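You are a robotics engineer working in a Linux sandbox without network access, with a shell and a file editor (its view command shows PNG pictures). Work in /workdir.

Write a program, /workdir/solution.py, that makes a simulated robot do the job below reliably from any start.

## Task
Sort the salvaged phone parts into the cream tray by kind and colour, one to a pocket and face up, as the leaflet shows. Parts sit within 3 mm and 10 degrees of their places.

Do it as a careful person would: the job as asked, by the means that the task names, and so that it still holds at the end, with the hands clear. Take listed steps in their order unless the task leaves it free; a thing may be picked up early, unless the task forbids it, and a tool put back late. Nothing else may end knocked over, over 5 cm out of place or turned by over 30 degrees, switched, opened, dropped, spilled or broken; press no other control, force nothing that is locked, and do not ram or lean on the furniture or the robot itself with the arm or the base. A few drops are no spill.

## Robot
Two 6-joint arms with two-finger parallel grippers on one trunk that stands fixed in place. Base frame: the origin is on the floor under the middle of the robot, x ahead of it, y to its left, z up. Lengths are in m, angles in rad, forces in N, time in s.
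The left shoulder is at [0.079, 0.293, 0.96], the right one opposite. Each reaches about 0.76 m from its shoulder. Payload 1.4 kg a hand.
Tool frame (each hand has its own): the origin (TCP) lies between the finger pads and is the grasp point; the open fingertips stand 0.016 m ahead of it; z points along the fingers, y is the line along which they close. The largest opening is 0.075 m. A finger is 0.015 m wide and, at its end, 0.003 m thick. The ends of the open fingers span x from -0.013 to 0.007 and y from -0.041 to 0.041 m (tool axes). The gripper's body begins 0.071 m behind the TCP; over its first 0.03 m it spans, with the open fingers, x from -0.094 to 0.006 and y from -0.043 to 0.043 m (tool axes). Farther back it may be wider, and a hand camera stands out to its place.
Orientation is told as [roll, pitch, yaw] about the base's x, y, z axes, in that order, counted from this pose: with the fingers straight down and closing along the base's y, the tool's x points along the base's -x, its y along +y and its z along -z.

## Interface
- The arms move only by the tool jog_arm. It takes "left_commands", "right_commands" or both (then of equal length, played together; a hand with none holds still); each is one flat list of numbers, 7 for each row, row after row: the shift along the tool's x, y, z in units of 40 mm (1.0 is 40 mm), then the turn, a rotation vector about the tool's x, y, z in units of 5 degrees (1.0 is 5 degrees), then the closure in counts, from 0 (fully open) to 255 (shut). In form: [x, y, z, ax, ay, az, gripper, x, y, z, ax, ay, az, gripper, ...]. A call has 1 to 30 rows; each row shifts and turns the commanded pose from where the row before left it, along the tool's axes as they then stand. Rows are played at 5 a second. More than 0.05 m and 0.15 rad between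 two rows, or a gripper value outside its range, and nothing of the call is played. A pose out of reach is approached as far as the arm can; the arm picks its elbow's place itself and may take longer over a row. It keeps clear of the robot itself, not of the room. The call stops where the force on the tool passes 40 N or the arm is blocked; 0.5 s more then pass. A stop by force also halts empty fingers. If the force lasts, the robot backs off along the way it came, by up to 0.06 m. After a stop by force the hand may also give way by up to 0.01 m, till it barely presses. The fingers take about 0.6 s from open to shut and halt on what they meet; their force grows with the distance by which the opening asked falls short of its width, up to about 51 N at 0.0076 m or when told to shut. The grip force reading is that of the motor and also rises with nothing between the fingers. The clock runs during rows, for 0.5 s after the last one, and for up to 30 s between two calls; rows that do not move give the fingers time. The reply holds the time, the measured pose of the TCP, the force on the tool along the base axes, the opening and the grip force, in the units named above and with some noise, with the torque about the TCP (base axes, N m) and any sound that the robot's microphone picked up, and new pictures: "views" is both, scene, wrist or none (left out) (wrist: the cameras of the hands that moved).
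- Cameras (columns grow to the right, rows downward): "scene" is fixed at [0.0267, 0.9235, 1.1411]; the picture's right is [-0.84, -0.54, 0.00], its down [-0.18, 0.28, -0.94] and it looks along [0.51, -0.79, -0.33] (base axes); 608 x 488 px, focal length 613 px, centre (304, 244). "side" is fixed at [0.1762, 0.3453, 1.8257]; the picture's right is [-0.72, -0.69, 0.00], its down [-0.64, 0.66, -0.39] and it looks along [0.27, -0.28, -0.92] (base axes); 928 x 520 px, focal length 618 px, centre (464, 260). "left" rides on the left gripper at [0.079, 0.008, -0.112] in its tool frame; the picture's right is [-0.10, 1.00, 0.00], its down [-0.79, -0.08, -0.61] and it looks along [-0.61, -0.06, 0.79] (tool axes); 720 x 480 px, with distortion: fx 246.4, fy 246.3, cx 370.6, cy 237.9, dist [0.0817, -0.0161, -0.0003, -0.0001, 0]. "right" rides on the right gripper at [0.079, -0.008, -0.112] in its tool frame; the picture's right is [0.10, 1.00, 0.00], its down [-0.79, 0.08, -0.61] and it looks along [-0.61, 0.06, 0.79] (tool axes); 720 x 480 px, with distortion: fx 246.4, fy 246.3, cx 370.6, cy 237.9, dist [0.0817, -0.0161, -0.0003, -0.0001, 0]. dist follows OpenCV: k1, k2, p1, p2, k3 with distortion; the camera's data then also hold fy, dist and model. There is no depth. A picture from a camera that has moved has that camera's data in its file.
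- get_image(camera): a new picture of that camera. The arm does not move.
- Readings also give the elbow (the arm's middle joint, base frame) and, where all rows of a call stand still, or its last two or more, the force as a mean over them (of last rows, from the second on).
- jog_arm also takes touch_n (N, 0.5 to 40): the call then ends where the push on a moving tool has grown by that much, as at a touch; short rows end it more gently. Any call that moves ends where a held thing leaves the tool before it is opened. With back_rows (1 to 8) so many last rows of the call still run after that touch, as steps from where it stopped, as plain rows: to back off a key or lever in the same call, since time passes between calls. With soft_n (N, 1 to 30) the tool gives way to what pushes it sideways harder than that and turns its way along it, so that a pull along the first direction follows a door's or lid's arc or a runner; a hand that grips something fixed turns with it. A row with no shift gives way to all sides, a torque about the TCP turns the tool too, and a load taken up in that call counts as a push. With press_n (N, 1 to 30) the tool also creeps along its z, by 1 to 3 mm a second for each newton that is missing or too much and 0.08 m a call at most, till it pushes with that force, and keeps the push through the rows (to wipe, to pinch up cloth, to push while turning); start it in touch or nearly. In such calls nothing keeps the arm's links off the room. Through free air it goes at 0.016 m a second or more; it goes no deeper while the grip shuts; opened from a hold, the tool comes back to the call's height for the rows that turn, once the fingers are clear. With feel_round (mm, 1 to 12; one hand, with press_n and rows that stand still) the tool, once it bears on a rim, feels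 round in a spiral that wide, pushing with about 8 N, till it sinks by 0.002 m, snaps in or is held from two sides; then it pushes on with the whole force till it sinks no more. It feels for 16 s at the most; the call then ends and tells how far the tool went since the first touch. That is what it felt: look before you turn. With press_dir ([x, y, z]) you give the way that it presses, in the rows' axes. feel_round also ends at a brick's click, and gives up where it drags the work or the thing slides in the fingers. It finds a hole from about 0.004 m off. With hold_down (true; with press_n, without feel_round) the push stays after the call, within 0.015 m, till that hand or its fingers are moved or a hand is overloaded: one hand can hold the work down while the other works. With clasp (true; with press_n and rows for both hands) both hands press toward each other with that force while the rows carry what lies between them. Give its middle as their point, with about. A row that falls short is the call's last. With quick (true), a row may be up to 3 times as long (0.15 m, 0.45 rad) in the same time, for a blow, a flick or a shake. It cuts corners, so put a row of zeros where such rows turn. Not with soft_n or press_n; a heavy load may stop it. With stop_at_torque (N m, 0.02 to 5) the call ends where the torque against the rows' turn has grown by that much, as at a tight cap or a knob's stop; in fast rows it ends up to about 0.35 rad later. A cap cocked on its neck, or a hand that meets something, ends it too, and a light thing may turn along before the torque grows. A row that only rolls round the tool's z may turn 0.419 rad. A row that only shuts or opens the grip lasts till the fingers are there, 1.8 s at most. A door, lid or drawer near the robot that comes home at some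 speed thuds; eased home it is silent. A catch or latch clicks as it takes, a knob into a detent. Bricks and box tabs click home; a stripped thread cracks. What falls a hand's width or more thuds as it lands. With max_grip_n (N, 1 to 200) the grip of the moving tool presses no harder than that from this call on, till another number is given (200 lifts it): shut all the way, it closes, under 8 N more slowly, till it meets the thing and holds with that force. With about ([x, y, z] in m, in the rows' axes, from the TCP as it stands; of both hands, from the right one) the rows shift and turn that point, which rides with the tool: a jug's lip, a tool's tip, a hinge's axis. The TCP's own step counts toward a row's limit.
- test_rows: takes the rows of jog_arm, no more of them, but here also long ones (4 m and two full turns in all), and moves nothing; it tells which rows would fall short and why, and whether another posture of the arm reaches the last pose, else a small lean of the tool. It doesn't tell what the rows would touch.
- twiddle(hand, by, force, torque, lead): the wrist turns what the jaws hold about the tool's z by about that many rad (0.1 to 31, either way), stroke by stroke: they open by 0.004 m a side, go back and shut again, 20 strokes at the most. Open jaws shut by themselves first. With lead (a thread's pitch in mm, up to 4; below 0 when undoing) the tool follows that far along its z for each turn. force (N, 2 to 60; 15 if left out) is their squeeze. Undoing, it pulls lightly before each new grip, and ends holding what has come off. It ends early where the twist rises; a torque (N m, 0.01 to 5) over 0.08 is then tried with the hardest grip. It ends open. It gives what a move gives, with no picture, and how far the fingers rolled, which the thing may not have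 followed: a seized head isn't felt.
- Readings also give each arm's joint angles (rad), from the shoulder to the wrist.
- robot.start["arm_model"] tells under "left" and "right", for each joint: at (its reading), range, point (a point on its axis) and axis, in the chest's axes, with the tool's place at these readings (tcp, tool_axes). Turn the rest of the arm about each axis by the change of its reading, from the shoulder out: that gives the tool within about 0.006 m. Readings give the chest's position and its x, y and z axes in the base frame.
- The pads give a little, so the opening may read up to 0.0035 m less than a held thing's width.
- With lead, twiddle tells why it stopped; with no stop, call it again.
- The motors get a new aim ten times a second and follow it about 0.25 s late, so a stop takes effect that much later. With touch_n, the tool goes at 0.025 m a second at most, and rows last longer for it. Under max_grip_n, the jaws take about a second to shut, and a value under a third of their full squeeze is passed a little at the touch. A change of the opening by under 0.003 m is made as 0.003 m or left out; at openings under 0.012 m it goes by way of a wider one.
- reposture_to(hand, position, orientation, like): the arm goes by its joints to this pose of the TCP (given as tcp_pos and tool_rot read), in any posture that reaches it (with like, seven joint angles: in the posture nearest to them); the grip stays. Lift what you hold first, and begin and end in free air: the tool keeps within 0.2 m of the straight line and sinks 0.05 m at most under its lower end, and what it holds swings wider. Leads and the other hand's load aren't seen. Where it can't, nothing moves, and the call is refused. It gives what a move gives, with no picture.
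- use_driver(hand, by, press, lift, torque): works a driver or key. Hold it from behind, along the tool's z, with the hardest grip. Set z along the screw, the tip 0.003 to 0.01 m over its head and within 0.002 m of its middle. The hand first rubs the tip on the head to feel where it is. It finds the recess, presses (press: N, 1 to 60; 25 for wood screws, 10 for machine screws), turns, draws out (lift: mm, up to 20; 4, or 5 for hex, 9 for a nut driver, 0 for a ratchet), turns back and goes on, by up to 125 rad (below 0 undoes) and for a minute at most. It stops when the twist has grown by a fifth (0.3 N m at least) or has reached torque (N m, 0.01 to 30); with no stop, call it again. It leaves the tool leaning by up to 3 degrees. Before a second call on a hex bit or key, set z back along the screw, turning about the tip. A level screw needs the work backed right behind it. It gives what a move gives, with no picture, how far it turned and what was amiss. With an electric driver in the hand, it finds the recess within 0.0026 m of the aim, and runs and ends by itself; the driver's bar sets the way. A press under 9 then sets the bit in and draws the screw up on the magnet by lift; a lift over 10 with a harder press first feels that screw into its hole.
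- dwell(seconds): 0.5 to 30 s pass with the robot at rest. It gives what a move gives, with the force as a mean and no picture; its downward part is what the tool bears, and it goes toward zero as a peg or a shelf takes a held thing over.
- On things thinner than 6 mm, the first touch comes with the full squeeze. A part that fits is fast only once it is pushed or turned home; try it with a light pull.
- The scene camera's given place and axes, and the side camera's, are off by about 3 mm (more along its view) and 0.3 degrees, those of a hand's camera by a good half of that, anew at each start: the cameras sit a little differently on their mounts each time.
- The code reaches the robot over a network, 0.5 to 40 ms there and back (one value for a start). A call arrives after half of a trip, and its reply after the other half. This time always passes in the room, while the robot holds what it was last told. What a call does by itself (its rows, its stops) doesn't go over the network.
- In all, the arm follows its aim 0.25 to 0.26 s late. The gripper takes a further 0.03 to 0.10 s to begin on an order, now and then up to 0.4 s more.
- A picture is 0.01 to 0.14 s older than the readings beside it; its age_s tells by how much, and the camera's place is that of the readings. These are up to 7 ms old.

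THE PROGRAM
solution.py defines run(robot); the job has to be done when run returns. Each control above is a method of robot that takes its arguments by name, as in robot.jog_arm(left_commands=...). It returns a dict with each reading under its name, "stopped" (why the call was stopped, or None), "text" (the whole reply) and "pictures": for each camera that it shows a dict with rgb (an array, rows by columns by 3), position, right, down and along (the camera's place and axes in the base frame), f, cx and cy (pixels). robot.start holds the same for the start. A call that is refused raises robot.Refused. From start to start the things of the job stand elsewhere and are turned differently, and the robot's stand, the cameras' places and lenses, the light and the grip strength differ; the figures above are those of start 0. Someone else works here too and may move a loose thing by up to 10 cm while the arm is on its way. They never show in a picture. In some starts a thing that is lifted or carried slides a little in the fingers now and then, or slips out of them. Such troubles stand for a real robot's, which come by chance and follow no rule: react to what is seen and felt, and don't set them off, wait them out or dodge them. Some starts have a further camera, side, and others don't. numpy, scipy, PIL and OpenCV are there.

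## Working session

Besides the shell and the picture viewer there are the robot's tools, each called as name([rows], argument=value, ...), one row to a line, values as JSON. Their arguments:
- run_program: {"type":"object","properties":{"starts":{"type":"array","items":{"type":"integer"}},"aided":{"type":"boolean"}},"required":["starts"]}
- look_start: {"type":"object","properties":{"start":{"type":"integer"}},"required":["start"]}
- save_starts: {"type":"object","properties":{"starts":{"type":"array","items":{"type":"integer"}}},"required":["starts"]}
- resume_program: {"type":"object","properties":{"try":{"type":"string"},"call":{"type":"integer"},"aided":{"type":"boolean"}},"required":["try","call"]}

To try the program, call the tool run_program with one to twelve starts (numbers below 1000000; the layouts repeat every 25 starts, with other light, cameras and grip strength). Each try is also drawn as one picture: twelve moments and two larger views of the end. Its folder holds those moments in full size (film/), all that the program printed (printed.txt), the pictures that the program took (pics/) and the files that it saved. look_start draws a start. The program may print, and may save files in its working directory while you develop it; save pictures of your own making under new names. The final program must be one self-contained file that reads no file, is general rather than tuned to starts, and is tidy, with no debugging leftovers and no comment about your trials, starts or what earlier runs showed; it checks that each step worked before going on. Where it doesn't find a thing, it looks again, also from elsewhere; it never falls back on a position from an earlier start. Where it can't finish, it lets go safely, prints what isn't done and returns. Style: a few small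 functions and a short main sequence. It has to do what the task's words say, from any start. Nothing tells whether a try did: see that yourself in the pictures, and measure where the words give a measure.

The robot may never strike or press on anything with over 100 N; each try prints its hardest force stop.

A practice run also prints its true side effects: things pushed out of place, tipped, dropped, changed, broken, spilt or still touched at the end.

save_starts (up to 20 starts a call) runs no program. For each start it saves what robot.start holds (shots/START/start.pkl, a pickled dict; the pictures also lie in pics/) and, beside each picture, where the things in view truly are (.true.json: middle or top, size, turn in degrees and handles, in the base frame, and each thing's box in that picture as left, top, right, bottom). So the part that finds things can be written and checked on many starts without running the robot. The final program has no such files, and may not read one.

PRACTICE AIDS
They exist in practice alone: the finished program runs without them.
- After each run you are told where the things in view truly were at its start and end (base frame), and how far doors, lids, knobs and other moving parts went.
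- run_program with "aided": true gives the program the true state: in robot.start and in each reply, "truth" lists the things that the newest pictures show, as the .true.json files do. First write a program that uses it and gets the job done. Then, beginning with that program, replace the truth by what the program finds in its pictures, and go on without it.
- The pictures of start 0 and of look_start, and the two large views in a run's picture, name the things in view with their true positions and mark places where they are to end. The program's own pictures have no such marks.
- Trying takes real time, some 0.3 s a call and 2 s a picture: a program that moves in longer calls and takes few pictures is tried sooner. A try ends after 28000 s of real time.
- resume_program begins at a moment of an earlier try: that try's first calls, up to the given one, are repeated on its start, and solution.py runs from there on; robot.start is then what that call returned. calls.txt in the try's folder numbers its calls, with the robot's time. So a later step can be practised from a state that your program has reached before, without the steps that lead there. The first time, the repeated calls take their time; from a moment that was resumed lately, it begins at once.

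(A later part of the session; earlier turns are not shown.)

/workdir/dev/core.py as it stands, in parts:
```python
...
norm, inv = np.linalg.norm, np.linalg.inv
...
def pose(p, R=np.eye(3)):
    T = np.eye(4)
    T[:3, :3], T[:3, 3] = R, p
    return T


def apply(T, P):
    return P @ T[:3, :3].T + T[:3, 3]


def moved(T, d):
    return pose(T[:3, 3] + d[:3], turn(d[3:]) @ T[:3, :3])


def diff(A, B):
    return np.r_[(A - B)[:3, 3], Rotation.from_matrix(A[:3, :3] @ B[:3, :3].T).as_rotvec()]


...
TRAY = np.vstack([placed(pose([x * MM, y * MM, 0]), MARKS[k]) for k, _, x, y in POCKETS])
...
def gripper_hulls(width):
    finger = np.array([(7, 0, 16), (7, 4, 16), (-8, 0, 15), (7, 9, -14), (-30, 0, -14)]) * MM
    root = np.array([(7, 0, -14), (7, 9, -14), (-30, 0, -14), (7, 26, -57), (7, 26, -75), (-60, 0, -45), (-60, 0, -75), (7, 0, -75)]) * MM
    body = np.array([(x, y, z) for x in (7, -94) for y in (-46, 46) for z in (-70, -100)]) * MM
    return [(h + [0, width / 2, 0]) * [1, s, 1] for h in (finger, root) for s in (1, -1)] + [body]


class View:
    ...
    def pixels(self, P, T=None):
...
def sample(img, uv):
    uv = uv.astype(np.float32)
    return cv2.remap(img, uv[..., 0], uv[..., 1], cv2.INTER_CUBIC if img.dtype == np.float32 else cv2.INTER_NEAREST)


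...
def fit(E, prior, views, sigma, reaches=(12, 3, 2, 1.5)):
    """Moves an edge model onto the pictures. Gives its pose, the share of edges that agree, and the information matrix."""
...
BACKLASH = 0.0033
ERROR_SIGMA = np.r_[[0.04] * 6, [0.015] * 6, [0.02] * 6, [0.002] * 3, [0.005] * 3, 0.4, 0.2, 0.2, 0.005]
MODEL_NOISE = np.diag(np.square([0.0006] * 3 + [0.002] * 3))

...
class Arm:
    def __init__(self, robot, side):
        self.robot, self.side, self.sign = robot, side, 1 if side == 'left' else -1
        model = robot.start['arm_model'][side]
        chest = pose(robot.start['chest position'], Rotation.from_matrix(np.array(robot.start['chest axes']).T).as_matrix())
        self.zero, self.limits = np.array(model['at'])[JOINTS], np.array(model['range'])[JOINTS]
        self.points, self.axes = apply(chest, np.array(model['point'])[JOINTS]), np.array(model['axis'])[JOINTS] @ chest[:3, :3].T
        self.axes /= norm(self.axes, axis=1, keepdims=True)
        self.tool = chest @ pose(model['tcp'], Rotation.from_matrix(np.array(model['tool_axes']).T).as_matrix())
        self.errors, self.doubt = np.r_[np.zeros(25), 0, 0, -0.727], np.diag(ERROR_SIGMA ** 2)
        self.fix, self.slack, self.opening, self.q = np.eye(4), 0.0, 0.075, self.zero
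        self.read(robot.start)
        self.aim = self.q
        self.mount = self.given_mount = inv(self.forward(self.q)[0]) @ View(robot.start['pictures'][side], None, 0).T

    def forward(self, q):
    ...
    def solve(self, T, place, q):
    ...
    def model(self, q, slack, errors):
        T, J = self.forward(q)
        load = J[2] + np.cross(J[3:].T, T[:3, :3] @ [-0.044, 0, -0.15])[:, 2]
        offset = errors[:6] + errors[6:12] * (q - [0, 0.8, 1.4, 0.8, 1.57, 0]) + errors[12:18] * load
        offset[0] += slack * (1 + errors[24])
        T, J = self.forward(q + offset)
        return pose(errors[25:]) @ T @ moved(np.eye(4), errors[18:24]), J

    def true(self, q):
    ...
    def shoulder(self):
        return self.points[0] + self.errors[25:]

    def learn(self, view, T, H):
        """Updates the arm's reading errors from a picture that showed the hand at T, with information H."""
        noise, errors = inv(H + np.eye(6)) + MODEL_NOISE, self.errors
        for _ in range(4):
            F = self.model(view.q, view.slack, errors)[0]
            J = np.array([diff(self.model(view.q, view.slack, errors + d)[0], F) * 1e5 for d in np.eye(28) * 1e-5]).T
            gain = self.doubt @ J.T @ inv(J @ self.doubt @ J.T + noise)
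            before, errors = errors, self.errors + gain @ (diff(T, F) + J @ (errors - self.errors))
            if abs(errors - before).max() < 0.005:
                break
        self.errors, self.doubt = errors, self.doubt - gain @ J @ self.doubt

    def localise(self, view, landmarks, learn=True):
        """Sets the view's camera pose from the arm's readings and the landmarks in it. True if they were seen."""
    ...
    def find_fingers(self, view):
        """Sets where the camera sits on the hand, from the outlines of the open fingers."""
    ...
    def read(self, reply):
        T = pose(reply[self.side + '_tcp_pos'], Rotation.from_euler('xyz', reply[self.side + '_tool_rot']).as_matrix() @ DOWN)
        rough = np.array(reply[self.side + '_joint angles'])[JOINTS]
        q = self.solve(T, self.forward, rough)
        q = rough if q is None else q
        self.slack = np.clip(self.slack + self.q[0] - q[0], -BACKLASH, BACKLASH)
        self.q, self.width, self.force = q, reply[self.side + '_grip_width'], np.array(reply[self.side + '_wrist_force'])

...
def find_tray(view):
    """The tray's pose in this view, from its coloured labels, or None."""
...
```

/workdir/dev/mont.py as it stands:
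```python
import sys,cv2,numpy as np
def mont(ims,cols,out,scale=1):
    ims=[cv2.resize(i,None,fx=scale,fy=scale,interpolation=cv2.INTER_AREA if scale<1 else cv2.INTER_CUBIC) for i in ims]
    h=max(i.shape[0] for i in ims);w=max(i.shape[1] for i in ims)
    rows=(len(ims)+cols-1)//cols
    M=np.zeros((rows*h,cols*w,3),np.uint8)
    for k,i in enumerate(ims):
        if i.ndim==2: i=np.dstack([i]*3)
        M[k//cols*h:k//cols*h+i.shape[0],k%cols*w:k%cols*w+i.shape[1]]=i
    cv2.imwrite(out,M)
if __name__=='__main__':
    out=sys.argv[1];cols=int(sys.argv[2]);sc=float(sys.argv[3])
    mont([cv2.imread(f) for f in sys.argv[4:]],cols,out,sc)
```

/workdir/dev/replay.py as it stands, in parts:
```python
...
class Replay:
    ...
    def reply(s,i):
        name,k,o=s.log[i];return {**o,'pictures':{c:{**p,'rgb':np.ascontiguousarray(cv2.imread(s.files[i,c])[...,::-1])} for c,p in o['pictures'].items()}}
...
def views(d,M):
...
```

View /workdir/dev/m1.png

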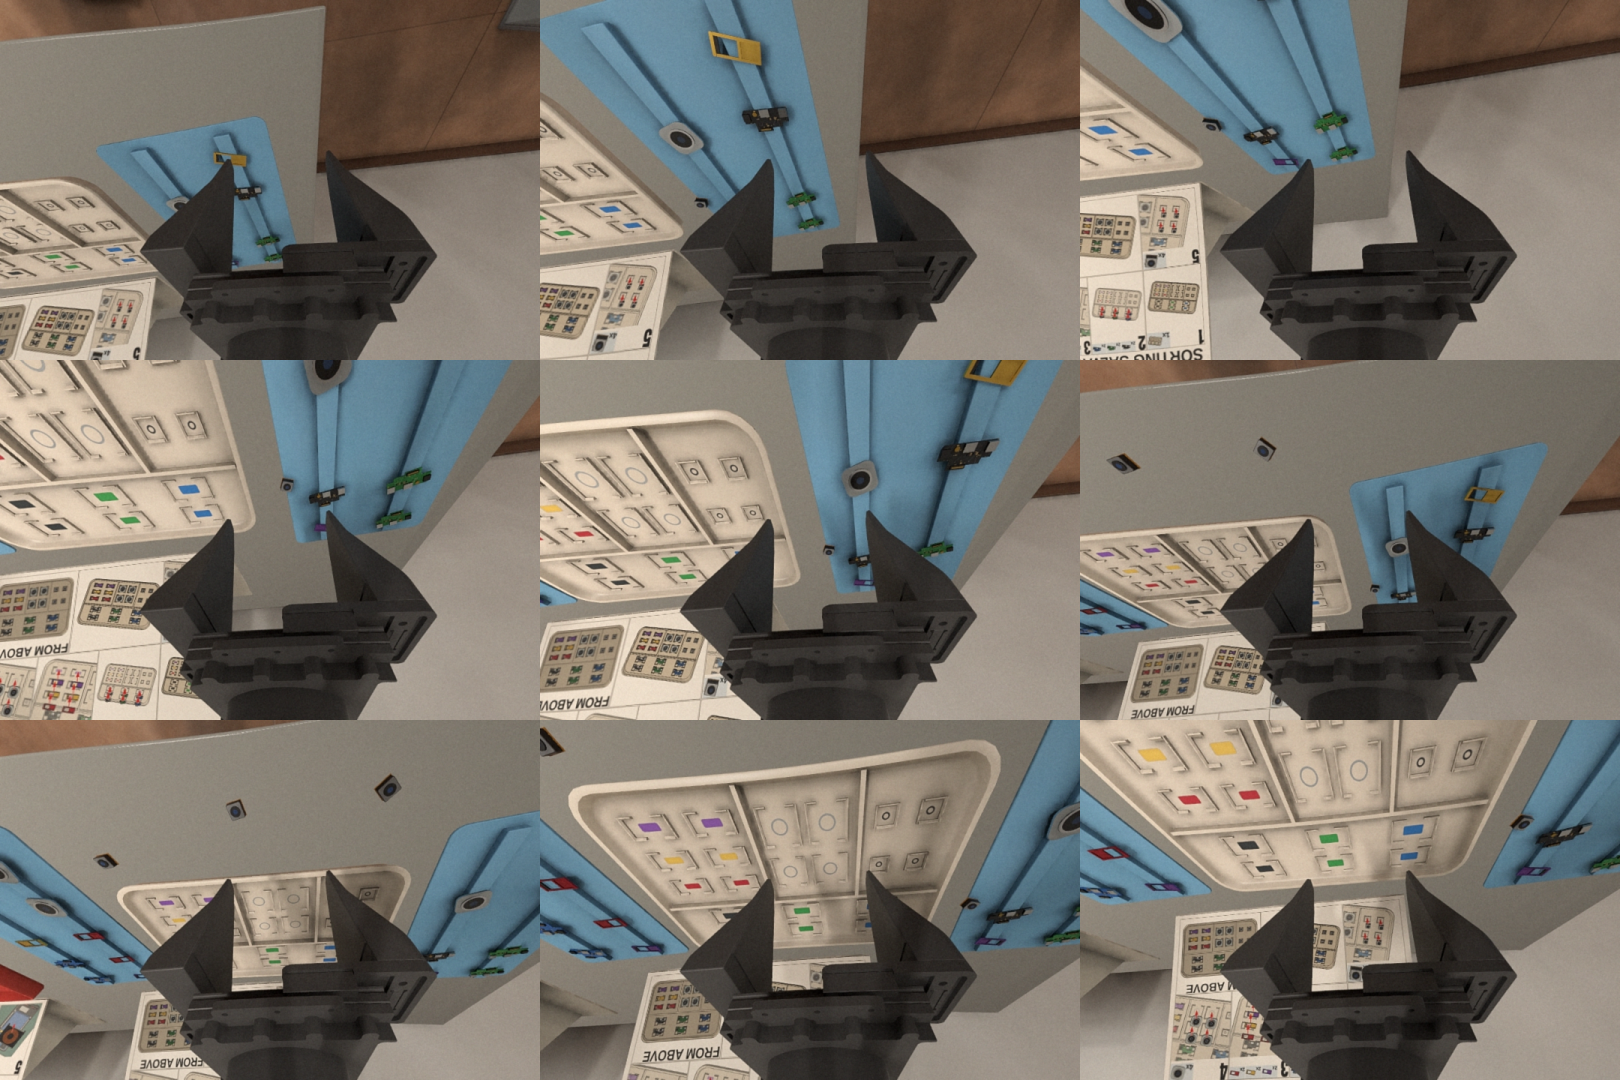

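```bash
cd /workdir/dev; python - <<'E'
s=open('core.py').read()
s=s.replace("ERROR_SIGMA = np.r_[[0.04] * 6, [0.015] * 6, [0.02] * 6, [0.002] * 3, [0.005] * 3, 0.4, 0.2, 0.2, 0.005]","ERROR_SIGMA = np.r_[[0.015] * 6, [0.005] * 3, [0.04] * 3, 0.4, 0.2, 0.2, 0.005]")
s=s.replace("[0.0006] * 3 + [0.002] * 3))","[0.0008] * 3 + [0.0035] * 3))")
s=s.replace("np.r_[np.zeros(25), 0, 0, -0.727]","np.r_[np.zeros(15), -0.727]")
s=s.replace("""        T, J = self.forward(q)
        load = J[2] + np.cross(J[3:].T, T[:3, :3] @ [-0.044, 0, -0.15])[:, 2]
        offset = errors[:6] + errors[6:12] * (q - [0, 0.8, 1.4, 0.8, 1.57, 0]) + errors[12:18] * load
        offset[0] += slack * (1 + errors[24])
        T, J = self.forward(q + offset)
        return pose(errors[25:]) @ T @ moved(np.eye(4), errors[18:24]), J
""","""        T, J = self.forward(q + errors[:6] + np.eye(6)[0] * slack * (1 + errors[12]))
        return pose(errors[13:]) @ T @ moved(np.eye(4), errors[6:12]), J
""")
s=s.replace("self.errors[25:]","self.errors[13:]").replace("np.eye(28)","np.eye(16)")
open('core.py','w').write(s)
E
cat > c1.py <<'E'
import core,sys,time,pickle
from core import *
from replay import *
from mont import mont
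np.set_printoptions(precision=1,suppress=True,linewidth=200)
def calibrated(d):
    r,A,V=views(d,core)
    for h,a in A.items():
        W=[v for v in V if v.arm is a];a.find_fingers(W[0])
        for k,v in enumerate(W):
            v.T=a.model(v.q,v.slack,a.errors)[0]@a.mount;ok=k>0 and a.localise(v,TRAY)
            if not ok:
                T=find_tray(v)
                if T is not None: v.T=inv(T)@v.T;ok=a.localise(v,TRAY)
        for v in W:
            v.T=a.model(v.q,v.slack,a.errors)[0]@a.mount;v.ok=a.localise(v,TRAY,False)
    return r,A,V
def ortho(v,x0,x1,y0,y1,z,res):
    X=np.stack(np.broadcast_arrays(np.arange(x1,x0,-res)[:,None],np.arange(y1,y0,-res)[None],z),-1)
    uv=v.pixels(X);return sample(v.rgb.astype(np.float32),uv),sample(v.free,uv),X
if __name__=='__main__':
    ims=[]
    for d in('012_start25','012_start26'):
        r,A,V=calibrated(d);best=None
        for v in V:
            im,fr,X=ortho(v,-.25,.25,-.5,.47,.004,.0006)
            D=v.T[:3,3]-X;w=fr*D[...,2]/norm(D,axis=2)**3*((-D@v.T[:3,2])/norm(D,axis=2)>0.5)
            if best is None: best=w;out=im
            m=w>best;out[m]=im[m];best=np.maximum(best,w)
        cv2.imwrite(f'm{d[-1]}.png',np.clip(out[...,::-1],0,255).astype(np.uint8))
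E
python c1.py
```

```text
(no output)
```

View /workdir/dev/m5.png

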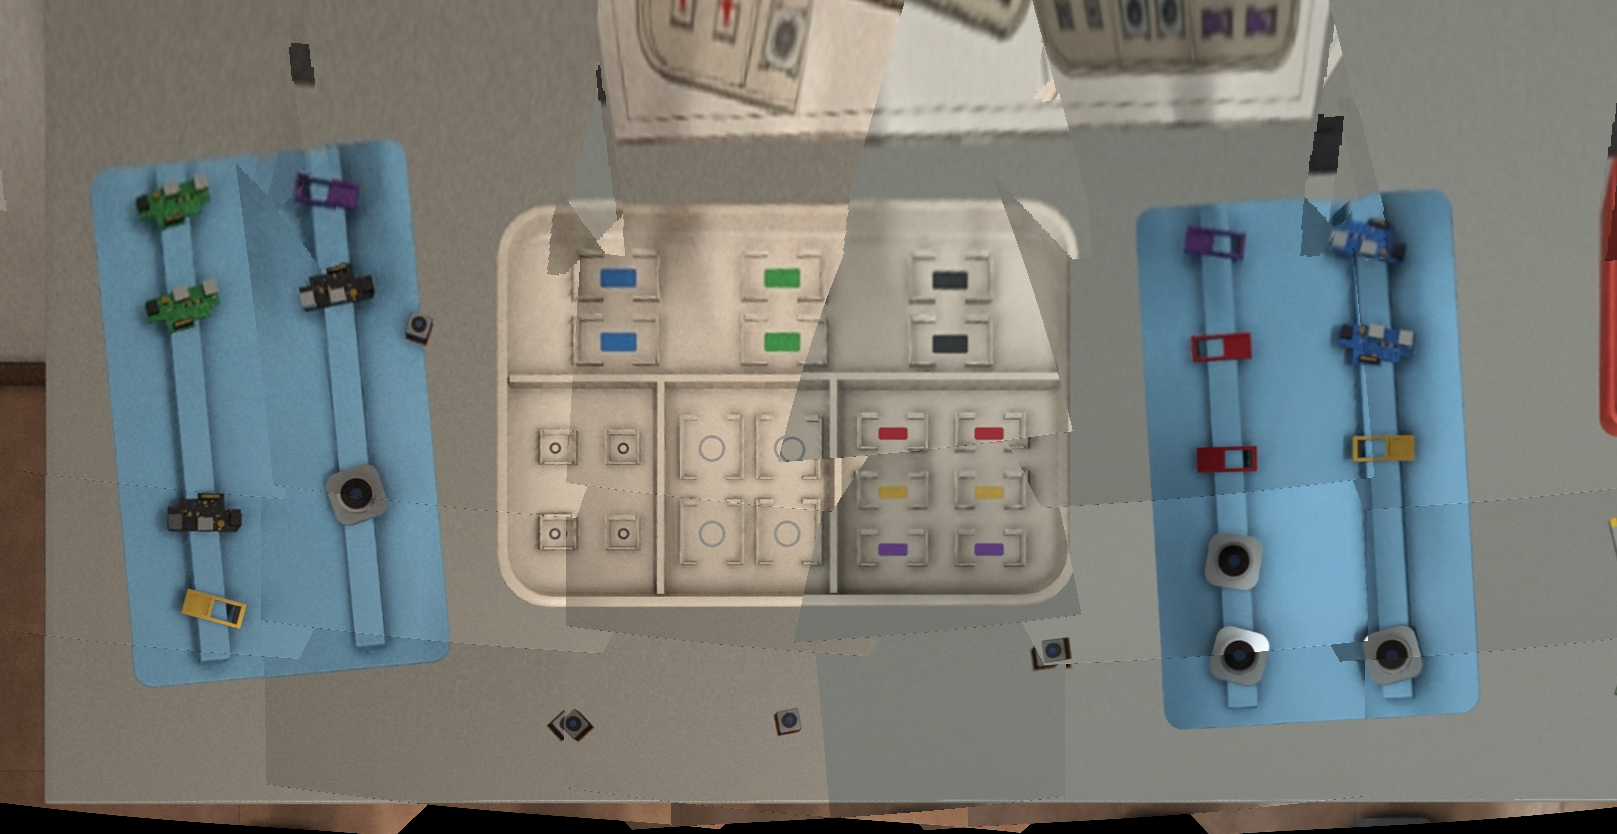

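View /workdir/dev/m6.png

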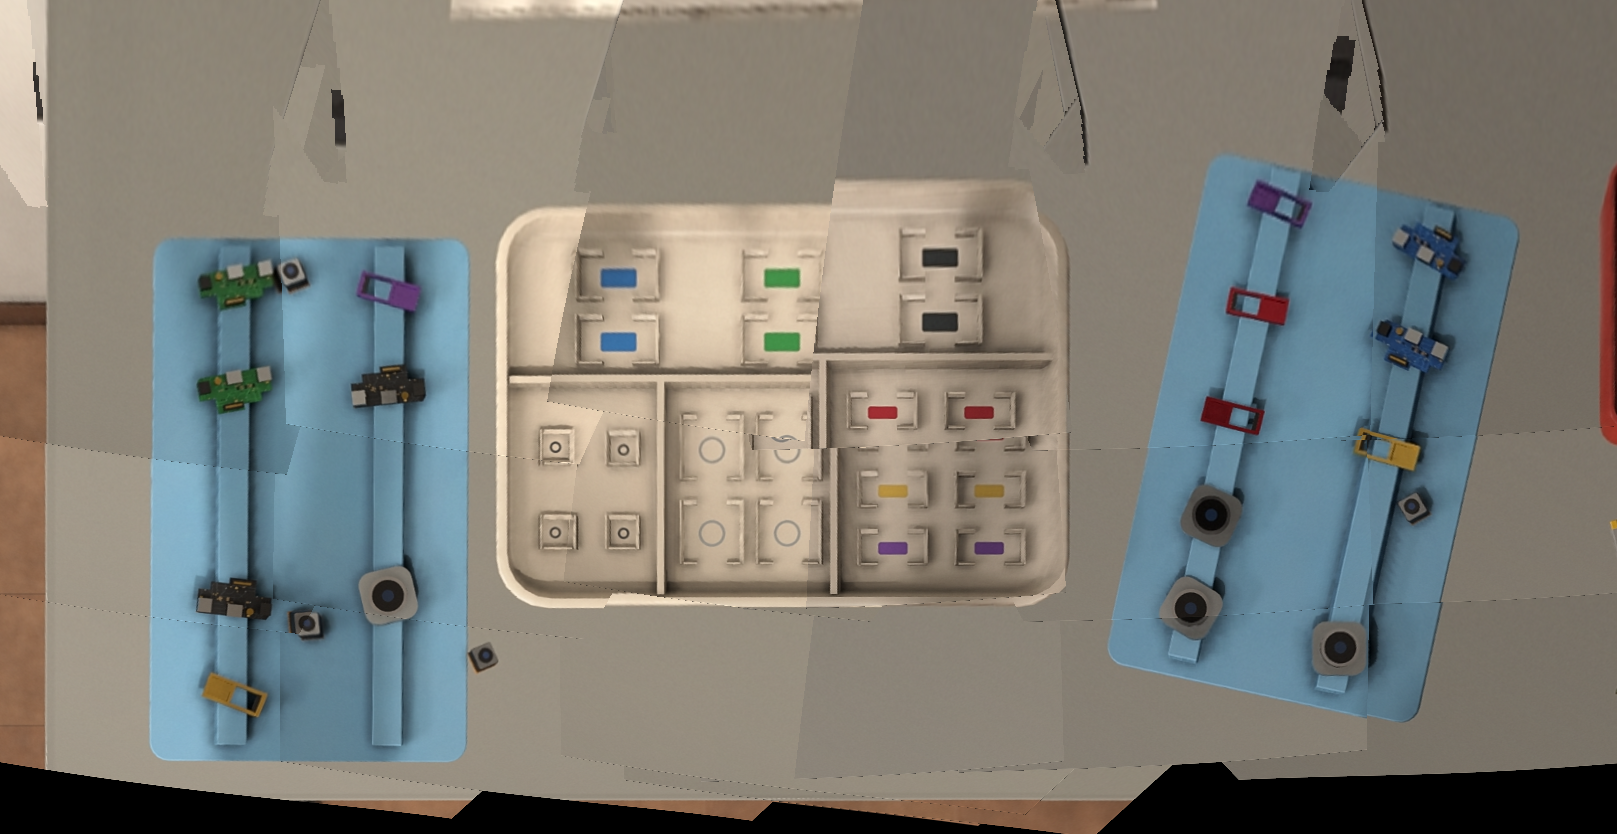

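```bash
cd /workdir/dev; cat > c2.py <<'E'
from c1 import *
for d in('012_start25','012_start26'):
    r,A,V=calibrated(d)
    for v in V: print(v.arm.side[0],v.i,v.ok,round(v.share,2),v.innov*1e3,v.res*1e3,(v.T[:3,3]*1e3).round(),v.lens.get('age_s'))
    for a in A.values(): print(a.errors*1e3)
E
python c2.py
```

```text
l 5 True 0.97 [ 1.  -0.9 -0.3 -1.6 -3.1 -0.5] [ 1.  -0.9 -0.3 -1.6 -3.  -0.5] [-191.   85.  293.] 0.043
l 7 True 0.97 [ 1.2 -0.4 -1.6 -3.3  0.7 -0.6] [ 1.1 -0.3 -1.5 -3.5  0.7 -0.7] [-212.  -59.  233.] 0.051
r 10 True 0.92 [-0.4  0.5  0.8  1.3 -2.7  0.2] [-0.2  0.5  0.6  1.8 -2.5  0.4] [-182. -206.  303.] 0.043
r 11 True 0.92 [-0.5  0.5  0.7  0.8 -2.2  0. ] [-0.4  0.5  0.5  1.3 -2.   0.3] [-182. -206.  303.] 0.033
l 14 True 0.85 [-0.6 -0.2  1.   5.4  0.6 -0.1] [-0.3 -0.4  0.6  4.7  0.6 -0.4] [-234.  403.  184.] 0.05
l 16 True 0.95 [ 0.1  0.3  1.1  3.8 -1.   0.1] [ 0.1  0.   0.6  2.7 -1.1  0.4] [-134.  401.  186.] 0.052
l 18 True 0.97 [ 0.4 -0.5 -0.2 -0.6  2.1  2.2] [ 0.2 -0.1  0.  -0.4  1.   1.6] [-93. 401. 188.] 0.05
l 21 True 0.96 [-0.3 -0.5  0.9  0.8  1.3 -0.5] [-0.3 -0.5  0.8  0.5  1.3 -0.6] [-76. 216. 198.] 0.032
l 23 True 0.96 [ 0.6  0.2  0.8 -0.2  0.7  1.1] [ 0.7  0.2  0.8 -0.3  0.6  1.1] [-133.  220.  181.] 0.023
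l 25 True 0.94 [-0.8  0.1  1.3  1.8 -1.8  0.6] [-0.5  0.1  0.9  1.  -1.7 -0.1] [-230.  217.  184.] 0.025
l 27 True 0.97 [-0.2  0.8 -0.1 -3.  -0.7 -0.2] [-0.2  0.7 -0.1 -2.5 -0.6  0.2] [-232.   43.  180.] 0.051
l 29 True 0.98 [ 1.   0.3 -0.1 -1.  -0.5  0.6] [ 1.   0.3 -0.1 -0.9 -0.5  0.6] [-134.   42.  182.] 0.043
l 34 True 0.96 [-3.1  1.5 -1.1  1.2  2.8 -0.8] [-3.   1.4 -1.1  1.3  3.1 -0.8] [-86.  46. 196.] 0.03
r 38 True 0.88 [-0.4  0.1 -0.6  0.   3.   0.2] [-0.4 -0.  -0.4 -0.3  2.9  0.4] [-223. -436.  195.] 0.02
r 40 True 0.91 [-0.1 -0.   0.1  2.4  1.2 -1.4] [ 0.1  0.1  0.2  1.5  0.4 -0.9] [-123. -436.  194.] 0.046
r 42 True 0.74 [-0.4 -0.1  0.   1.2 -0.4  0.9] [-0.2  0.1  0.1  0.7  0.3  1.2] [ -63. -436.  211.] 0.024
r 45 True 0.92 [ 0.1  0.3  1.3  0.4  3.6 -1.3] [ 0.   0.4  1.1  0.8  2.7 -1.4] [ -75. -257.  196.] 0.039
r 47 True 0.92 [ 0.6 -0.4 -0.4 -3.6  0.   0.5] [ 0.6 -0.4 -0.4 -3.5 -0.   0.4] [-125. -260.  191.] 0.03
r 49 True 0.85 [-0.4 -1.1 -0.6 -2.9 -0.  -0.4] [-0.3 -1.  -0.7 -2.7 -0.  -0.4] [-223. -257.  191.] 0.033
r 51 True 0.86 [ 1.   0.6 -1.   1.1 -3.9  0.5] [ 0.9  0.7 -0.8  0.7 -3.4  0.2] [-223.  -79.  190.] 0.025
r 53 True 0.96 [-0.9 -0.9 -0.5  0.1  1.5 -1.3] [-0.9 -0.9 -0.5  0.1  1.5 -1.3] [-157.  -78.  166.] 0.047
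r 55 True 0.93 [ 0.3 -0.1 -0.2 -0.3  5.4  1.6] [ 0.3 -0.  -0.2 -0.4  5.   1.5] [-105.  -80.  155.] 0.029
[  -3.1   15.2  -39.1  -34.5    4.1   -0.3    0.3    3.6  -11.8    0.3  -18.4   12.8 -321.1 -548.4 -116.  -739.5]
[   1.7   11.3   -5.5   16.8    5.7    2.6    0.1    1.4   -4.     8.8  -22.3    9.6  -65.2 -524.9 -111.6 -727.7]
l 5 True 0.97 [-0.6 -0.1  0.8  0.5 -3.8  0.2] [-0.4 -0.1  0.6 -0.1 -3.3 -0. ] [-181.  194.  303.] 0.069
l 7 True 0.98 [-0.5 -0.4 -0.9  1.8  0.5  0.3] [-0.5 -0.3 -0.8  1.6  0.7  0.1] [-201.   55.  245.] 0.069
r 10 True 0.98 [ 0.3  1.1 -0.6  2.3 -1.9  0.4] [ 0.3  1.1 -0.5  2.3 -1.6  0.4] [-193.  -98.  297.] 0.094
r 11 True 0.97 [ 0.3  1.1 -0.6  2.2 -1.9  0.3] [ 0.3  1.1 -0.5  2.2 -1.5  0.3] [-193.  -98.  297.] 0.084
l 14 True 0.91 [-0.3  0.6  0.4 -1.1 -0.2  0.3] [-0.2  0.4  0.2 -1.3 -0.3  0.2] [-201.  396.  193.] 0.067
l 16 True 0.96 [ 0.4  0.6  0.7 -2.2 -1.8 -0. ] [ 0.3  0.4  0.5 -2.3 -2.2  0.4] [-101.  394.  194.] 0.074
l 18 True 0.95 [-0.3  0.3 -0.2 -1.5  1.4 -0.4] [-0.2  0.1 -0.1 -0.9  0.6 -0.6] [-54. 395. 200.] 0.085
l 20 True 0.98 [ 0.6 -0.7  2.3 -1.1 -1.2 -1.9] [ 0.6 -0.7  2.1 -1.6 -1.2 -1.9] [-52. 215. 211.] 0.086
l 22 True 0.98 [-0.3  0.5  0.   2.2  3.   0.3] [-0.3  0.5 -0.   2.1  2.9  0.2] [-104.  214.  190.] 0.077
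l 24 True 0.95 [-0.4  0.3 -0.   1.9  0.1  0.2] [-0.3  0.3 -0.1  1.7  0.2  0.1] [-201.  215.  197.] 0.094
l 26 True 0.93 [ 1.  -0.5 -0.9  0.9 -3.4 -0.2] [ 1.  -0.5 -0.8  0.9 -3.  -0.3] [-198.   45.  192.] 0.069
l 28 True 0.98 [ 0.3 -0.1 -0.6  0.7  2.   1.6] [ 0.3 -0.1 -0.6  0.7  1.9  1.6] [-122.   43.  181.] 0.095
l 30 True 0.98 [-0.2  0.1 -0.8  0.5  5.3 -0.7] [-0.3  0.1 -0.8  0.6  4.6 -0.5] [-72.  47. 179.] 0.082
r 34 True 0.93 [ 1.   0.5  1.3 -4.  -3.4  0.8] [ 0.9  0.4  0.9 -2.5 -2.8  0.3] [-210. -443.  184.] 0.069
r 36 True 0.98 [ 1.2  0.   0.6  1.7 -1.6 -3.1] [ 0.6 -0.1  0.4  2.4 -1.8 -4.2] [-110. -443.  187.] 0.076
r 38 False 0 [0. 0. 0. 0. 0. 0.] [0. 0. 0. 0. 0. 0.] [ -67. -443.  189.] 0.097
r 42 True 0.98 [ 0.  -0.2 -0.1 -0.8  6.6 -1.2] [-0.1 -0.  -0.2 -0.9  5.  -1.3] [ -63. -260.  191.] 0.08
r 44 True 0.97 [ 1.1  0.1  1.5 -3.6 -2.5 -0.7] [ 1.1  0.1  1.4 -3.2 -2.4 -0.7] [-116. -258.  181.] 0.093
r 46 True 0.93 [-0.1 -0.   0.9 -2.8 -2.9  0.2] [ 0.1  0.   0.6 -2.2 -2.7  0.4] [-207. -259.  186.] 0.067
r 48 True 0.95 [ 0.4 -0.5 -0.3  2.3 -0.   0.1] [ 0.4 -0.4 -0.3  2.   0.1 -0.1] [-212.  -75.  184.] 0.084
r 53 True 0.98 [-1.4 -1.7 -0.1 -0.8  2.9  0.2] [-1.4 -1.7 -0.1 -0.8  2.8  0.2] [-128.  -77.  176.] 0.068
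r 60 False 0.24 [ 3.9 -4.3 -3.4 -0.5 12.  -3.2] [0. 0. 0. 0. 0. 0.] [-81. -78. 170.] 0.094
[  -3.5    7.2    2.5    9.8   -9.3   -4.2   -3.1   -1.4   -2.6   -2.2  -12.7   35.7  -43.1 -528.8   -7.2 -726.1]
[  -1.3   26.2  -43.6  -29.    -0.3    2.     2.3   -1.3   -6.2   -5.4  -31.4   37.2  -27.  -545.3   -8.3 -731.6]
```

```bash
cd /workdir/dev; cat ../runs/012_start26/printed.txt | tail -30; cat > c3.py <<'E'
from c1 import *
r,A,V=calibrated('012_start26')
for i in range(48,62):
    n,k,o=r.log[i];print(i,n,o['t'],np.array(o['right_tcp_pos'])*1e3,np.array(o['right_tool_rot'])*1e3,o['right_wrist_force'],np.array(o['right_joint angles'])*1e3,o['stopped'],len(k.get('right_commands',[]))//7)
ims=[np.clip(ortho(v,-.25,.25,-.4,.3,.0,.001)[0][...,::-1],0,255).astype(np.uint8) for v in V[-2:]]
mont(ims+[cv2.addWeighted(ims[0],.5,ims[1],.5,0),V[-1].rgb[...,::-1]],2,'m1.png')
E
python c3.py
```

```text
left [540.5  12.7 724.7   0.1  -7.3  36.8]
left [535.2  11.3 728.4 -11.2  -9.8  35.1]
right [515.2  -3.3 718.5 -31.7  70.2  41.9]
right NoneTraceback (most recent call last):
  File "/workdir/dev/c3.py", line 4, in <module>
    n,k,o=r.log[i];print(i,n,o['t'],np.array(o['right_tcp_pos'])*1e3,np.array(o['right_tool_rot'])*1e3,o['right_wrist_force'],np.array(o['right_joint angles'])*1e3,o['stopped'],len(k.get('right_commands',[]))//7)
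                             ~^^^^^
KeyError: 't'
```

View /workdir/dev/m1.png

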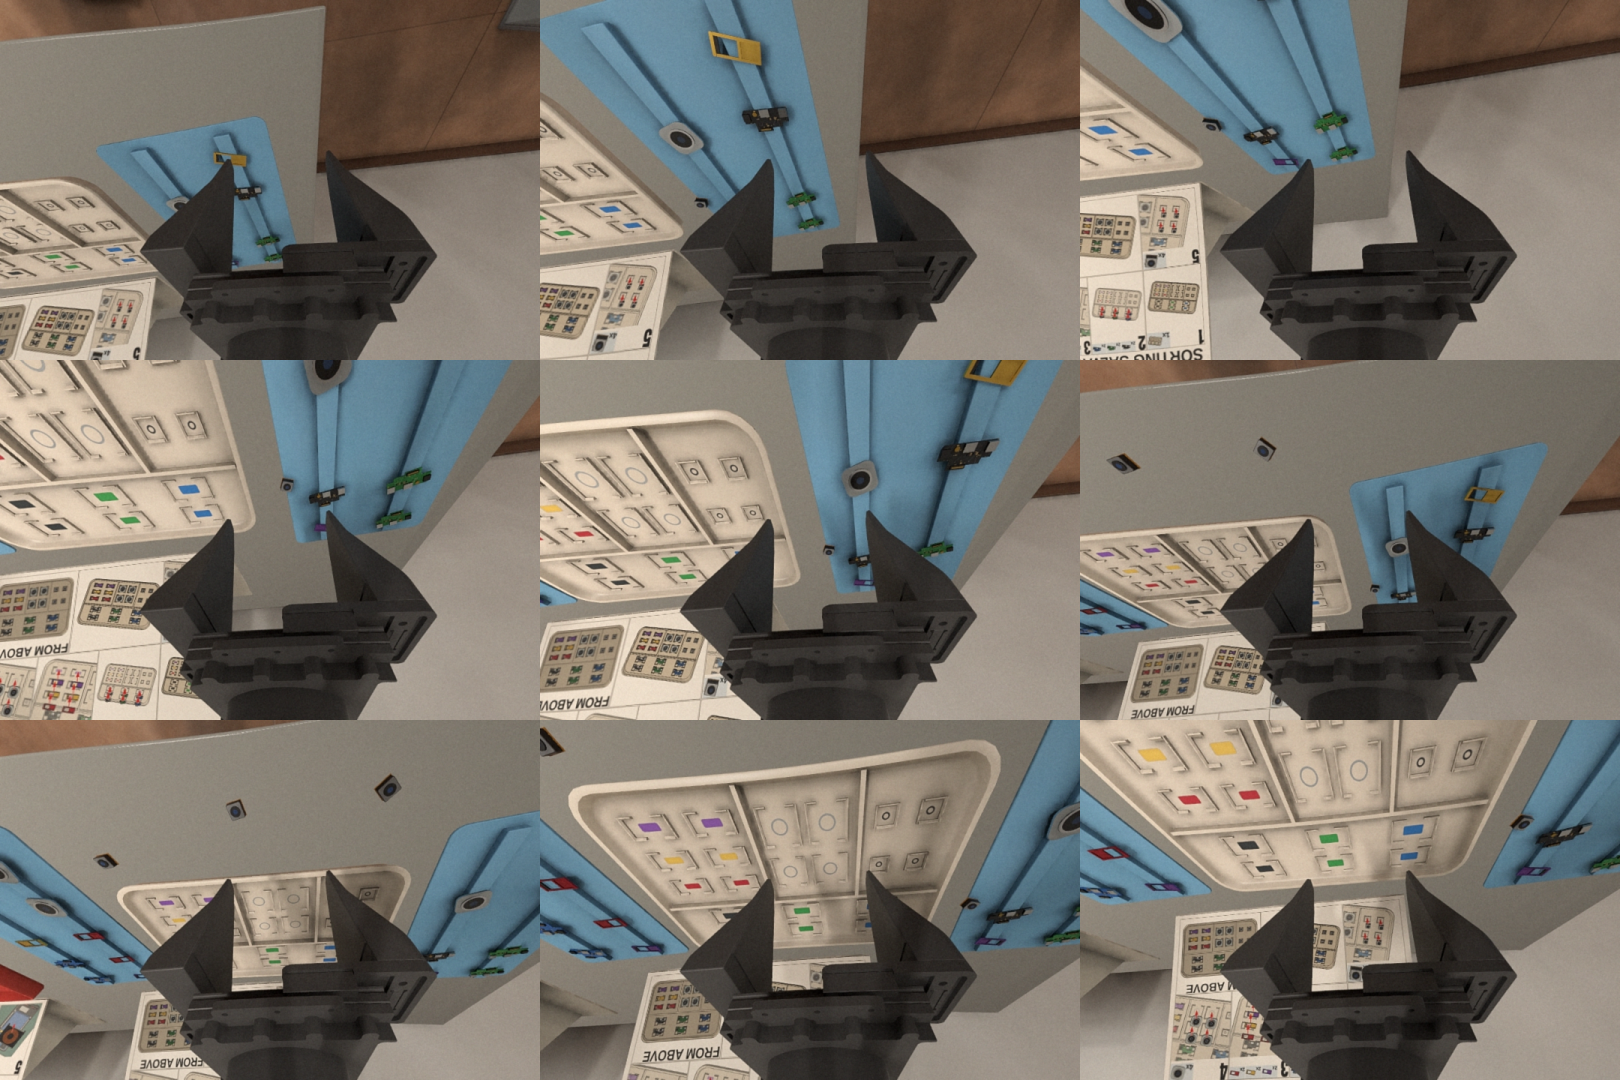

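```bash
cd /workdir/dev; cat > c3.py <<'E'
from c1 import *
r,A,V=calibrated('012_start26')
for i in range(48,62):
    n,k,o=r.log[i]
    if n=='get_image': print(i,n,o['text'][:200],o['pictures']['right']['position']);continue
    print(i,n,o['t'],np.array(o['right_tcp_pos'])*1e3,np.array(o['right_tool_rot'])*1e3,o['right_wrist_force'],np.array(o['right_joint angles'])*1e3,o['stopped'],len(k.get('right_commands',[]))//7)
ims=[np.clip(ortho(v,-.25,.25,-.4,.3,.0,.001)[0][...,::-1],0,255).astype(np.uint8) for v in V[-2:]]
mont(ims+[cv2.addWeighted(ims[0],.5,ims[1],.5,0),V[-1].rgb[...,::-1]],2,'m1.png')
E
python c3.py
```

```text
48 get_image taken [ 0.3 -0.1  0.9]
49 jog_arm 93.6 [501.3 -70.7 796.4] [-23. -57.  -2.] [3.6, 1.4, -0.2] [ 456. 1304.    0.  469. 1326. 1616.  457.] None 13
50 jog_arm 94.7 [520.  -64.1 831.5] [  33. -168.  -12.] [-7.0, -2.2, -0.2] [ 450. 1183.    0.  567. 1227. 1614.  456.] None 3
51 jog_arm 95.7 [497.6 -72.1 793.4] [-19. -63.   2.] [-8.4, -4.8, -0.5] [ 457. 1234.    0.  621. 1239. 1616.  454.] None 2
52 jog_arm 96.6 [506.  -65.8 807.5] [   0. -101.    2.] [5.2, 2.1, -1.6] [ 459. 1230.    0.  569. 1250. 1616.  456.] None 2
53 get_image taken [ 0.4 -0.1  0.9]
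54 jog_arm 98.5 [580.  -68.1 823.2] [  -5. -387.    5.] [6.8, 3.2, 0.2] [ 436. 1292.    0.  400. 1100. 1735.  405.] None 6
55 jog_arm 99.4 [585.4 -67.8 852.3] [  16. -426.  -12.] [5.8, 2.8, -0.5] [ 435. 1262.    0.  349. 1136. 1737.  408.] None 2
56 jog_arm 100.4 [576.7 -68.3 824.6] [ -12. -386.    5.] [-11.2, -5.3, -0.6] [ 442. 1253.    0.  468. 1072. 1742.  408.] None 2
57 jog_arm 101.5 [574.9 -69.  826.3] [ -18. -368.    7.] [1.2, -0.3, -0.2] [ 440. 1321.    0.  321. 1169. 1738.  408.] None 3
58 jog_arm 102.7 [584.6 -64.7 846.7] [  16. -422.   -4.] [3.2, 1.4, -0.2] [ 438. 1278.    0.  339. 1134. 1733.  407.] None 3
59 jog_arm 103.8 [577.  -69.1 829.6] [ -16. -381.    6.] [-5.1, -2.0, 1.3] [ 440. 1292.    0.  372. 1136. 1742.  408.] None 2
60 get_image taken [ 0.5 -0.1  0.9]
61 jog_arm 110.4 [ 317.4 -394.7  931. ] [-38. -53.   5.] [1.9, -0.7, -0.9] [-293.  129.    0. 1876. 1075. 1592. -297.] None 30
```

View /workdir/dev/m1.png

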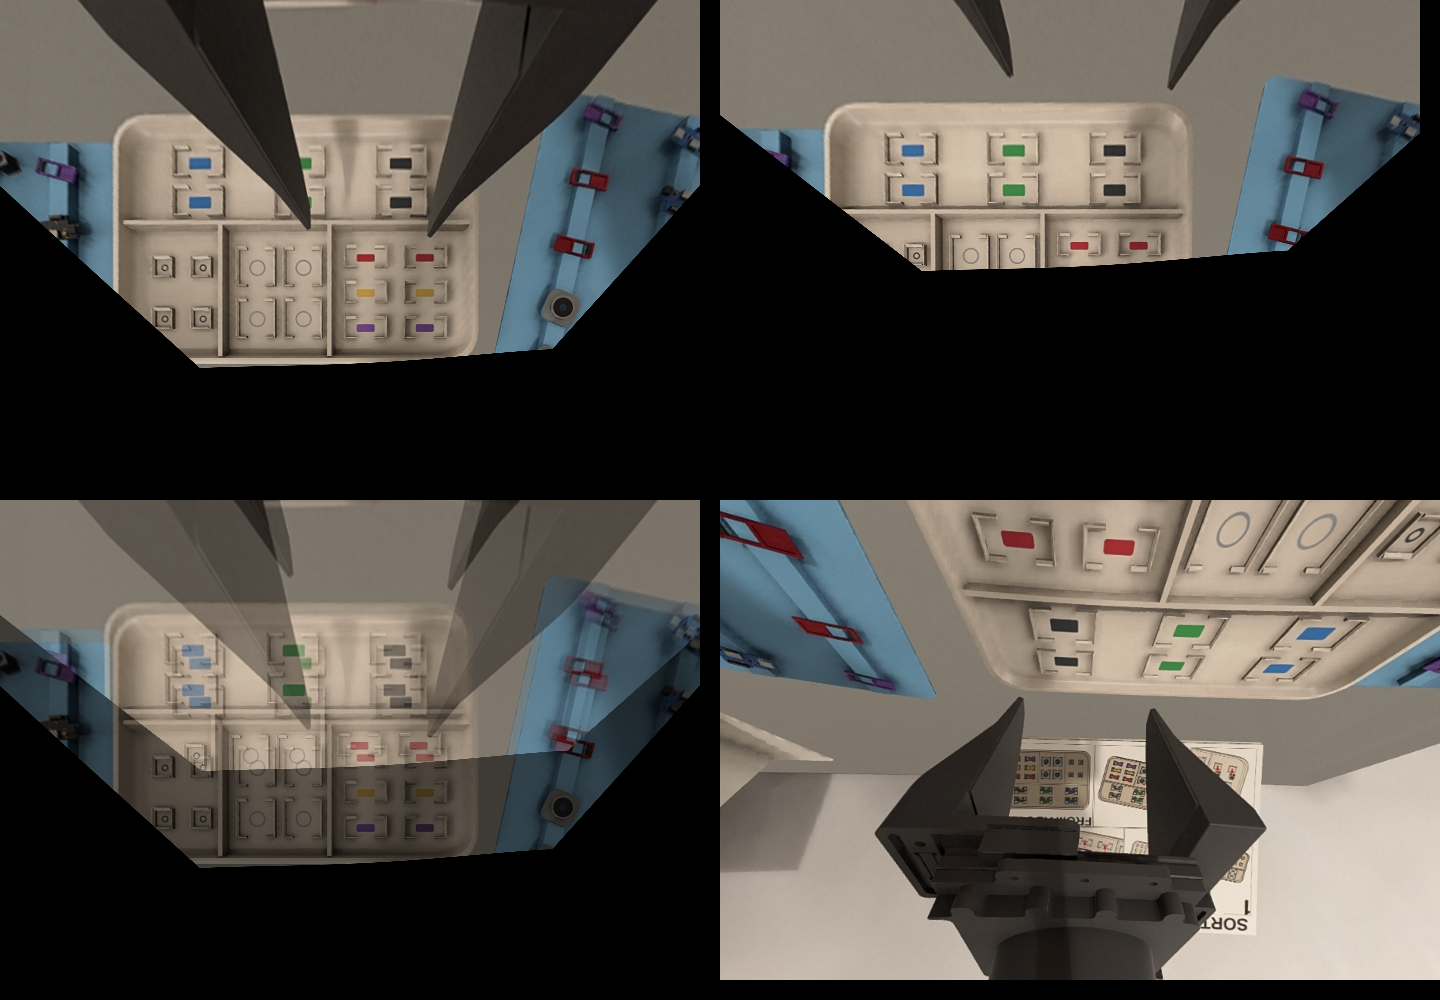

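```bash
cd /workdir/dev; cat > c4.py <<'E'
from c1 import *
r=Replay('012_start26');a=Arm(r,'right')
C=None
for i,(n,k,o) in enumerate(r.log[:61]):
    if n=='get_image' and k['camera']=='right' and i>45:
        v=View(r.reply(i)['pictures']['right'],None,0);T=v.read@inv(a.given_mount);q=a.solve(T,a.forward,a.q);print(i,'pic',T[:3,3]*1e3,None if q is None else q*1e3)
    if 'right_commands' in k:
        if C is None: C=a.forward(a.q)[0]
        for row in np.reshape(k['right_commands'],(-1,7)): C=C@moved(np.eye(4),row[:6]*([.04]*3+[np.radians(5)]*3))
        a.read(o)
        if i>45:
            qa=a.solve(C,a.forward,a.q);print(i,'cmd',C[:3,3]*1e3,None if qa is None else qa*1e3,'got',a.forward(a.q)[0][:3,3]*1e3,a.q*1e3,o['text'][:90].replace('\n',' '))
E
python c4.py; grep -n "" ../runs/012_start26/calls.txt | sed -n 50,62p | cut -c1-250
```

```text
46 pic [ 409.6 -245.9  807. ] [ 137.1  637.4 1690.8  808.4 1567.9  128.5]
47 cmd [407.4 -66.9 801. ] [ 539.2  873.1 1297.   983.4 1576.7  545.7] got [406.2 -66.  805. ] [ 538.5  852.4 1317.4  969.9 1563.7  533.1] t: 90.3 left_tcp_pos: [0.2719, 0.4492, 0.9469] left_tool_rot: [0.007, 0.005, 0.011] left_w
48 pic [406.2 -65.6 805.2] [ 539.3  851.3 1318.2  968.7 1564.   534.3]
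49 cmd [507.9 -73.4 801.3] [ 448.6 1253.2  548.9 1262.4 1624.7  451.6] got [501.3 -70.7 796.4] [ 456.  1309.1  460.1 1331.4 1616.5  457.3] t: 93.6 left_tcp_pos: [0.272, 0.4493, 0.947] left_tool_rot: [0.007, 0.005, 0.011] left_wri
50 cmd [514.  -70.4 819.6] [ 444.5 1177.6  623.4 1207.  1611.8  450.5] got [520.  -64.1 831.5] [ 451.4 1186.6  557.8 1232.  1615.9  456.5] t: 94.7 left_tcp_pos: [0.272, 0.4493, 0.9471] left_tool_rot: [0.007, 0.005, 0.011] left_wr
51 cmd [496.6 -72.  790.2] [ 458.  1235.1  631.9 1228.7 1617.   457.1] got [497.6 -72.1 793.4] [ 456.7 1236.5  616.5 1240.3 1615.4  453.8] t: 95.7 left_tcp_pos: [0.272, 0.4493, 0.9471] left_tool_rot: [0.007, 0.005, 0.011] left_wr
52 cmd [508.6 -63.5 818.4] [ 462.2 1190.8  602.3 1227.9 1617.1  464. ] got [506.  -65.8 807.5] [ 460.4 1234.5  560.7 1255.7 1615.3  455.9] t: 96.6 left_tcp_pos: [0.272, 0.4493, 0.9471] left_tool_rot: [0.007, 0.004, 0.011] left_wr
53 pic [506.1 -65.2 807.4] [ 461.3 1234.9  560.2 1254.5 1615.7  457.7]
54 cmd [584.2 -71.7 831.7] [ 432.2 1257.8  436.4 1073.4 1745.2  401.4] got [580.  -68.1 823.2] [ 437.5 1296.8  387.6 1104.7 1734.1  403.9] t: 98.5 left_tcp_pos: [0.2719, 0.4493, 0.947] left_tool_rot: [0.007, 0.004, 0.011] left_wr
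55 cmd [586.1 -73.  858.1] [ 428.  1213.5  425.6 1099.9 1746.6  417.3] got [585.4 -67.8 852.3] [ 434.  1278.1  316.9 1151.4 1735.1  409.1] t: 99.4 left_tcp_pos: [0.2719, 0.4493, 0.947] left_tool_rot: [0.007, 0.004, 0.011] left_wr
56 cmd [577.5 -69.5 826.1] [ 440.6 1264.3  441.  1088.6 1747.3  409.7] got [576.7 -68.3 824.6] [ 441.6 1256.9  461.7 1074.9 1741.5  408.4] t: 100.4 left_tcp_pos: [0.2719, 0.4493, 0.9471] left_tool_rot: [0.007, 0.004, 0.011] left_
57 cmd [579.  -67.7 837.1] [ 438.2 1274.   379.4 1127.6 1733.   409.6] got [574.9 -69.  826.3] [ 441.  1339.9  284.2 1188.2 1739.   408.9] t: 101.5 left_tcp_pos: [0.2719, 0.4494, 0.9471] left_tool_rot: [0.007, 0.004, 0.011] left_
58 cmd [585.1 -65.  858. ] [ 437.7 1221.3  411.8 1097.8 1732.   409.6] got [584.6 -64.7 846.7] [ 438.8 1286.4  322.1 1141.2 1732.3  406.8] t: 102.7 left_tcp_pos: [0.2719, 0.4493, 0.9471] left_tool_rot: [0.007, 0.004, 0.011] left_
59 cmd [579.2 -71.8 833.2] [ 435.4 1262.   418.6 1106.6 1746.1  409.7] got [577.  -69.1 829.6] [ 440.4 1304.6  344.7 1150.1 1742.4  407.3] t: 103.8 left_tcp_pos: [0.2719, 0.4493, 0.9472] left_tool_rot: [0.007, 0.004, 0.011] left_
60 pic [577.3 -68.6 830.3] [ 440.9 1300.6  350.6 1145.2 1742.3  408.5]
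50:50 93.6 s jog_arm
51:51 94.7 s jog_arm
52:52 95.7 s jog_arm
53:53 96.6 s jog_arm
54:54 96.7 s get_image
55:55 98.5 s jog_arm
56:56 99.4 s jog_arm
57:57 100.4 s jog_arm
58:58 101.5 s jog_arm
59:59 102.7 s jog_arm
60:60 103.8 s jog_arm
61:61 103.9 s get_image
62:62 110.4 s jog_arm
```

```bash
cd /workdir/dev; cat > c5.py <<'E'
from c1 import *
r,A,V=calibrated('012_start26');v=V[-1];a=v.arm
F=a.model(v.q,v.slack,a.errors)[0]@a.mount
print(v.q,v.slack,diff(v.T,F)*1e3)
T=find_tray(v);print(None if T is None else diff(inv(T)@v.T@inv(a.mount),F@inv(a.mount))*1e3)
for w in V[-4:]: print(w.q*1e3,w.slack*1e3)
J=a.forward(v.q)[1];print(np.linalg.solve(J,diff(inv(T)@v.T@inv(a.mount),F@inv(a.mount)))*1e3)
E
python c5.py
```

```text
[0.4 1.3 0.4 1.1 1.7 0.4] -0.0021541810118790305 [0. 0. 0. 0. 0. 0.]
None
[ 137.1  637.4 1690.8  808.4 1567.9  128.5] -3.3
[ 539.3  851.3 1318.2  968.7 1564.   534.3] -3.3
[ 461.3 1234.9  560.2 1254.5 1615.7  457.7] -3.3
[ 440.9 1300.6  350.6 1145.2 1742.3  408.5] -2.1541810118790305Traceback (most recent call last):
    m, n = a.shape[-2:]
    ^^^^
ValueError: not enough values to unpack (expected 2, got 0)

During handling of the above exception, another exception occurred:

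Traceback (most recent call last):
  File "/workdir/dev/c5.py", line 7, in <module>
    J=a.forward(v.q)[1];print(np.linalg.solve(J,diff(inv(T)@v.T@inv(a.mount),F@inv(a.mount)))*1e3)
                                                     ~~~^^^
numpy.linalg.LinAlgError: 0-dimensional array given. Array must be at least two-dimensional
```

```bash
cd /workdir/dev; cat > c5.py <<'E'
from c1 import *
r,A,V=calibrated('012_start26');v=V[-1];a=v.arm
F=a.model(v.q,v.slack,a.errors)[0]@a.mount
T,share,H=fit(TRAY,pose([.013,.006,0]),[v],[.003]*3+[.02]*3,(12,8,5,3,2,1.5));print(share,diff(T,np.eye(4))*1e3)
d=diff(inv(T)@v.T@inv(a.mount),F@inv(a.mount));print(d*1e3)
J=a.forward(v.q)[1];print(np.linalg.solve(J,d)*1e3)
print(diff(inv(F)@inv(T)@v.T,np.eye(4))*1e3)
im=v.rgb[...,::-1].copy()
for TT,c in((np.eye(4),(0,0,255)),(T,(0,255,0))):
  for p in v.pixels(apply(TT,TRAY[:,:3])): cv2.circle(im,tuple(p.round().astype(int)),0,c,-1)
for h in gripper_hulls(v.width): cv2.polylines(im,[cv2.convexHull(v.pixels(h,a.mount).round().astype(np.int32))],True,(0,255,255))
cv2.imwrite('m1.png',cv2.resize(im,None,fx=2,fy=2))
E
python c5.py
```

```text
0.9649192082344616 [11.9  6.2  0.4 -0.  -6.   0.3]
[-11.3  -6.3  -0.6   0.    6.   -0.3]
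[  -2.4 -394.4  798.7 -399.1   -3.2   -1.1]
[ -5.7  -4.9 -10.1   6.   -0.    0.4]
```

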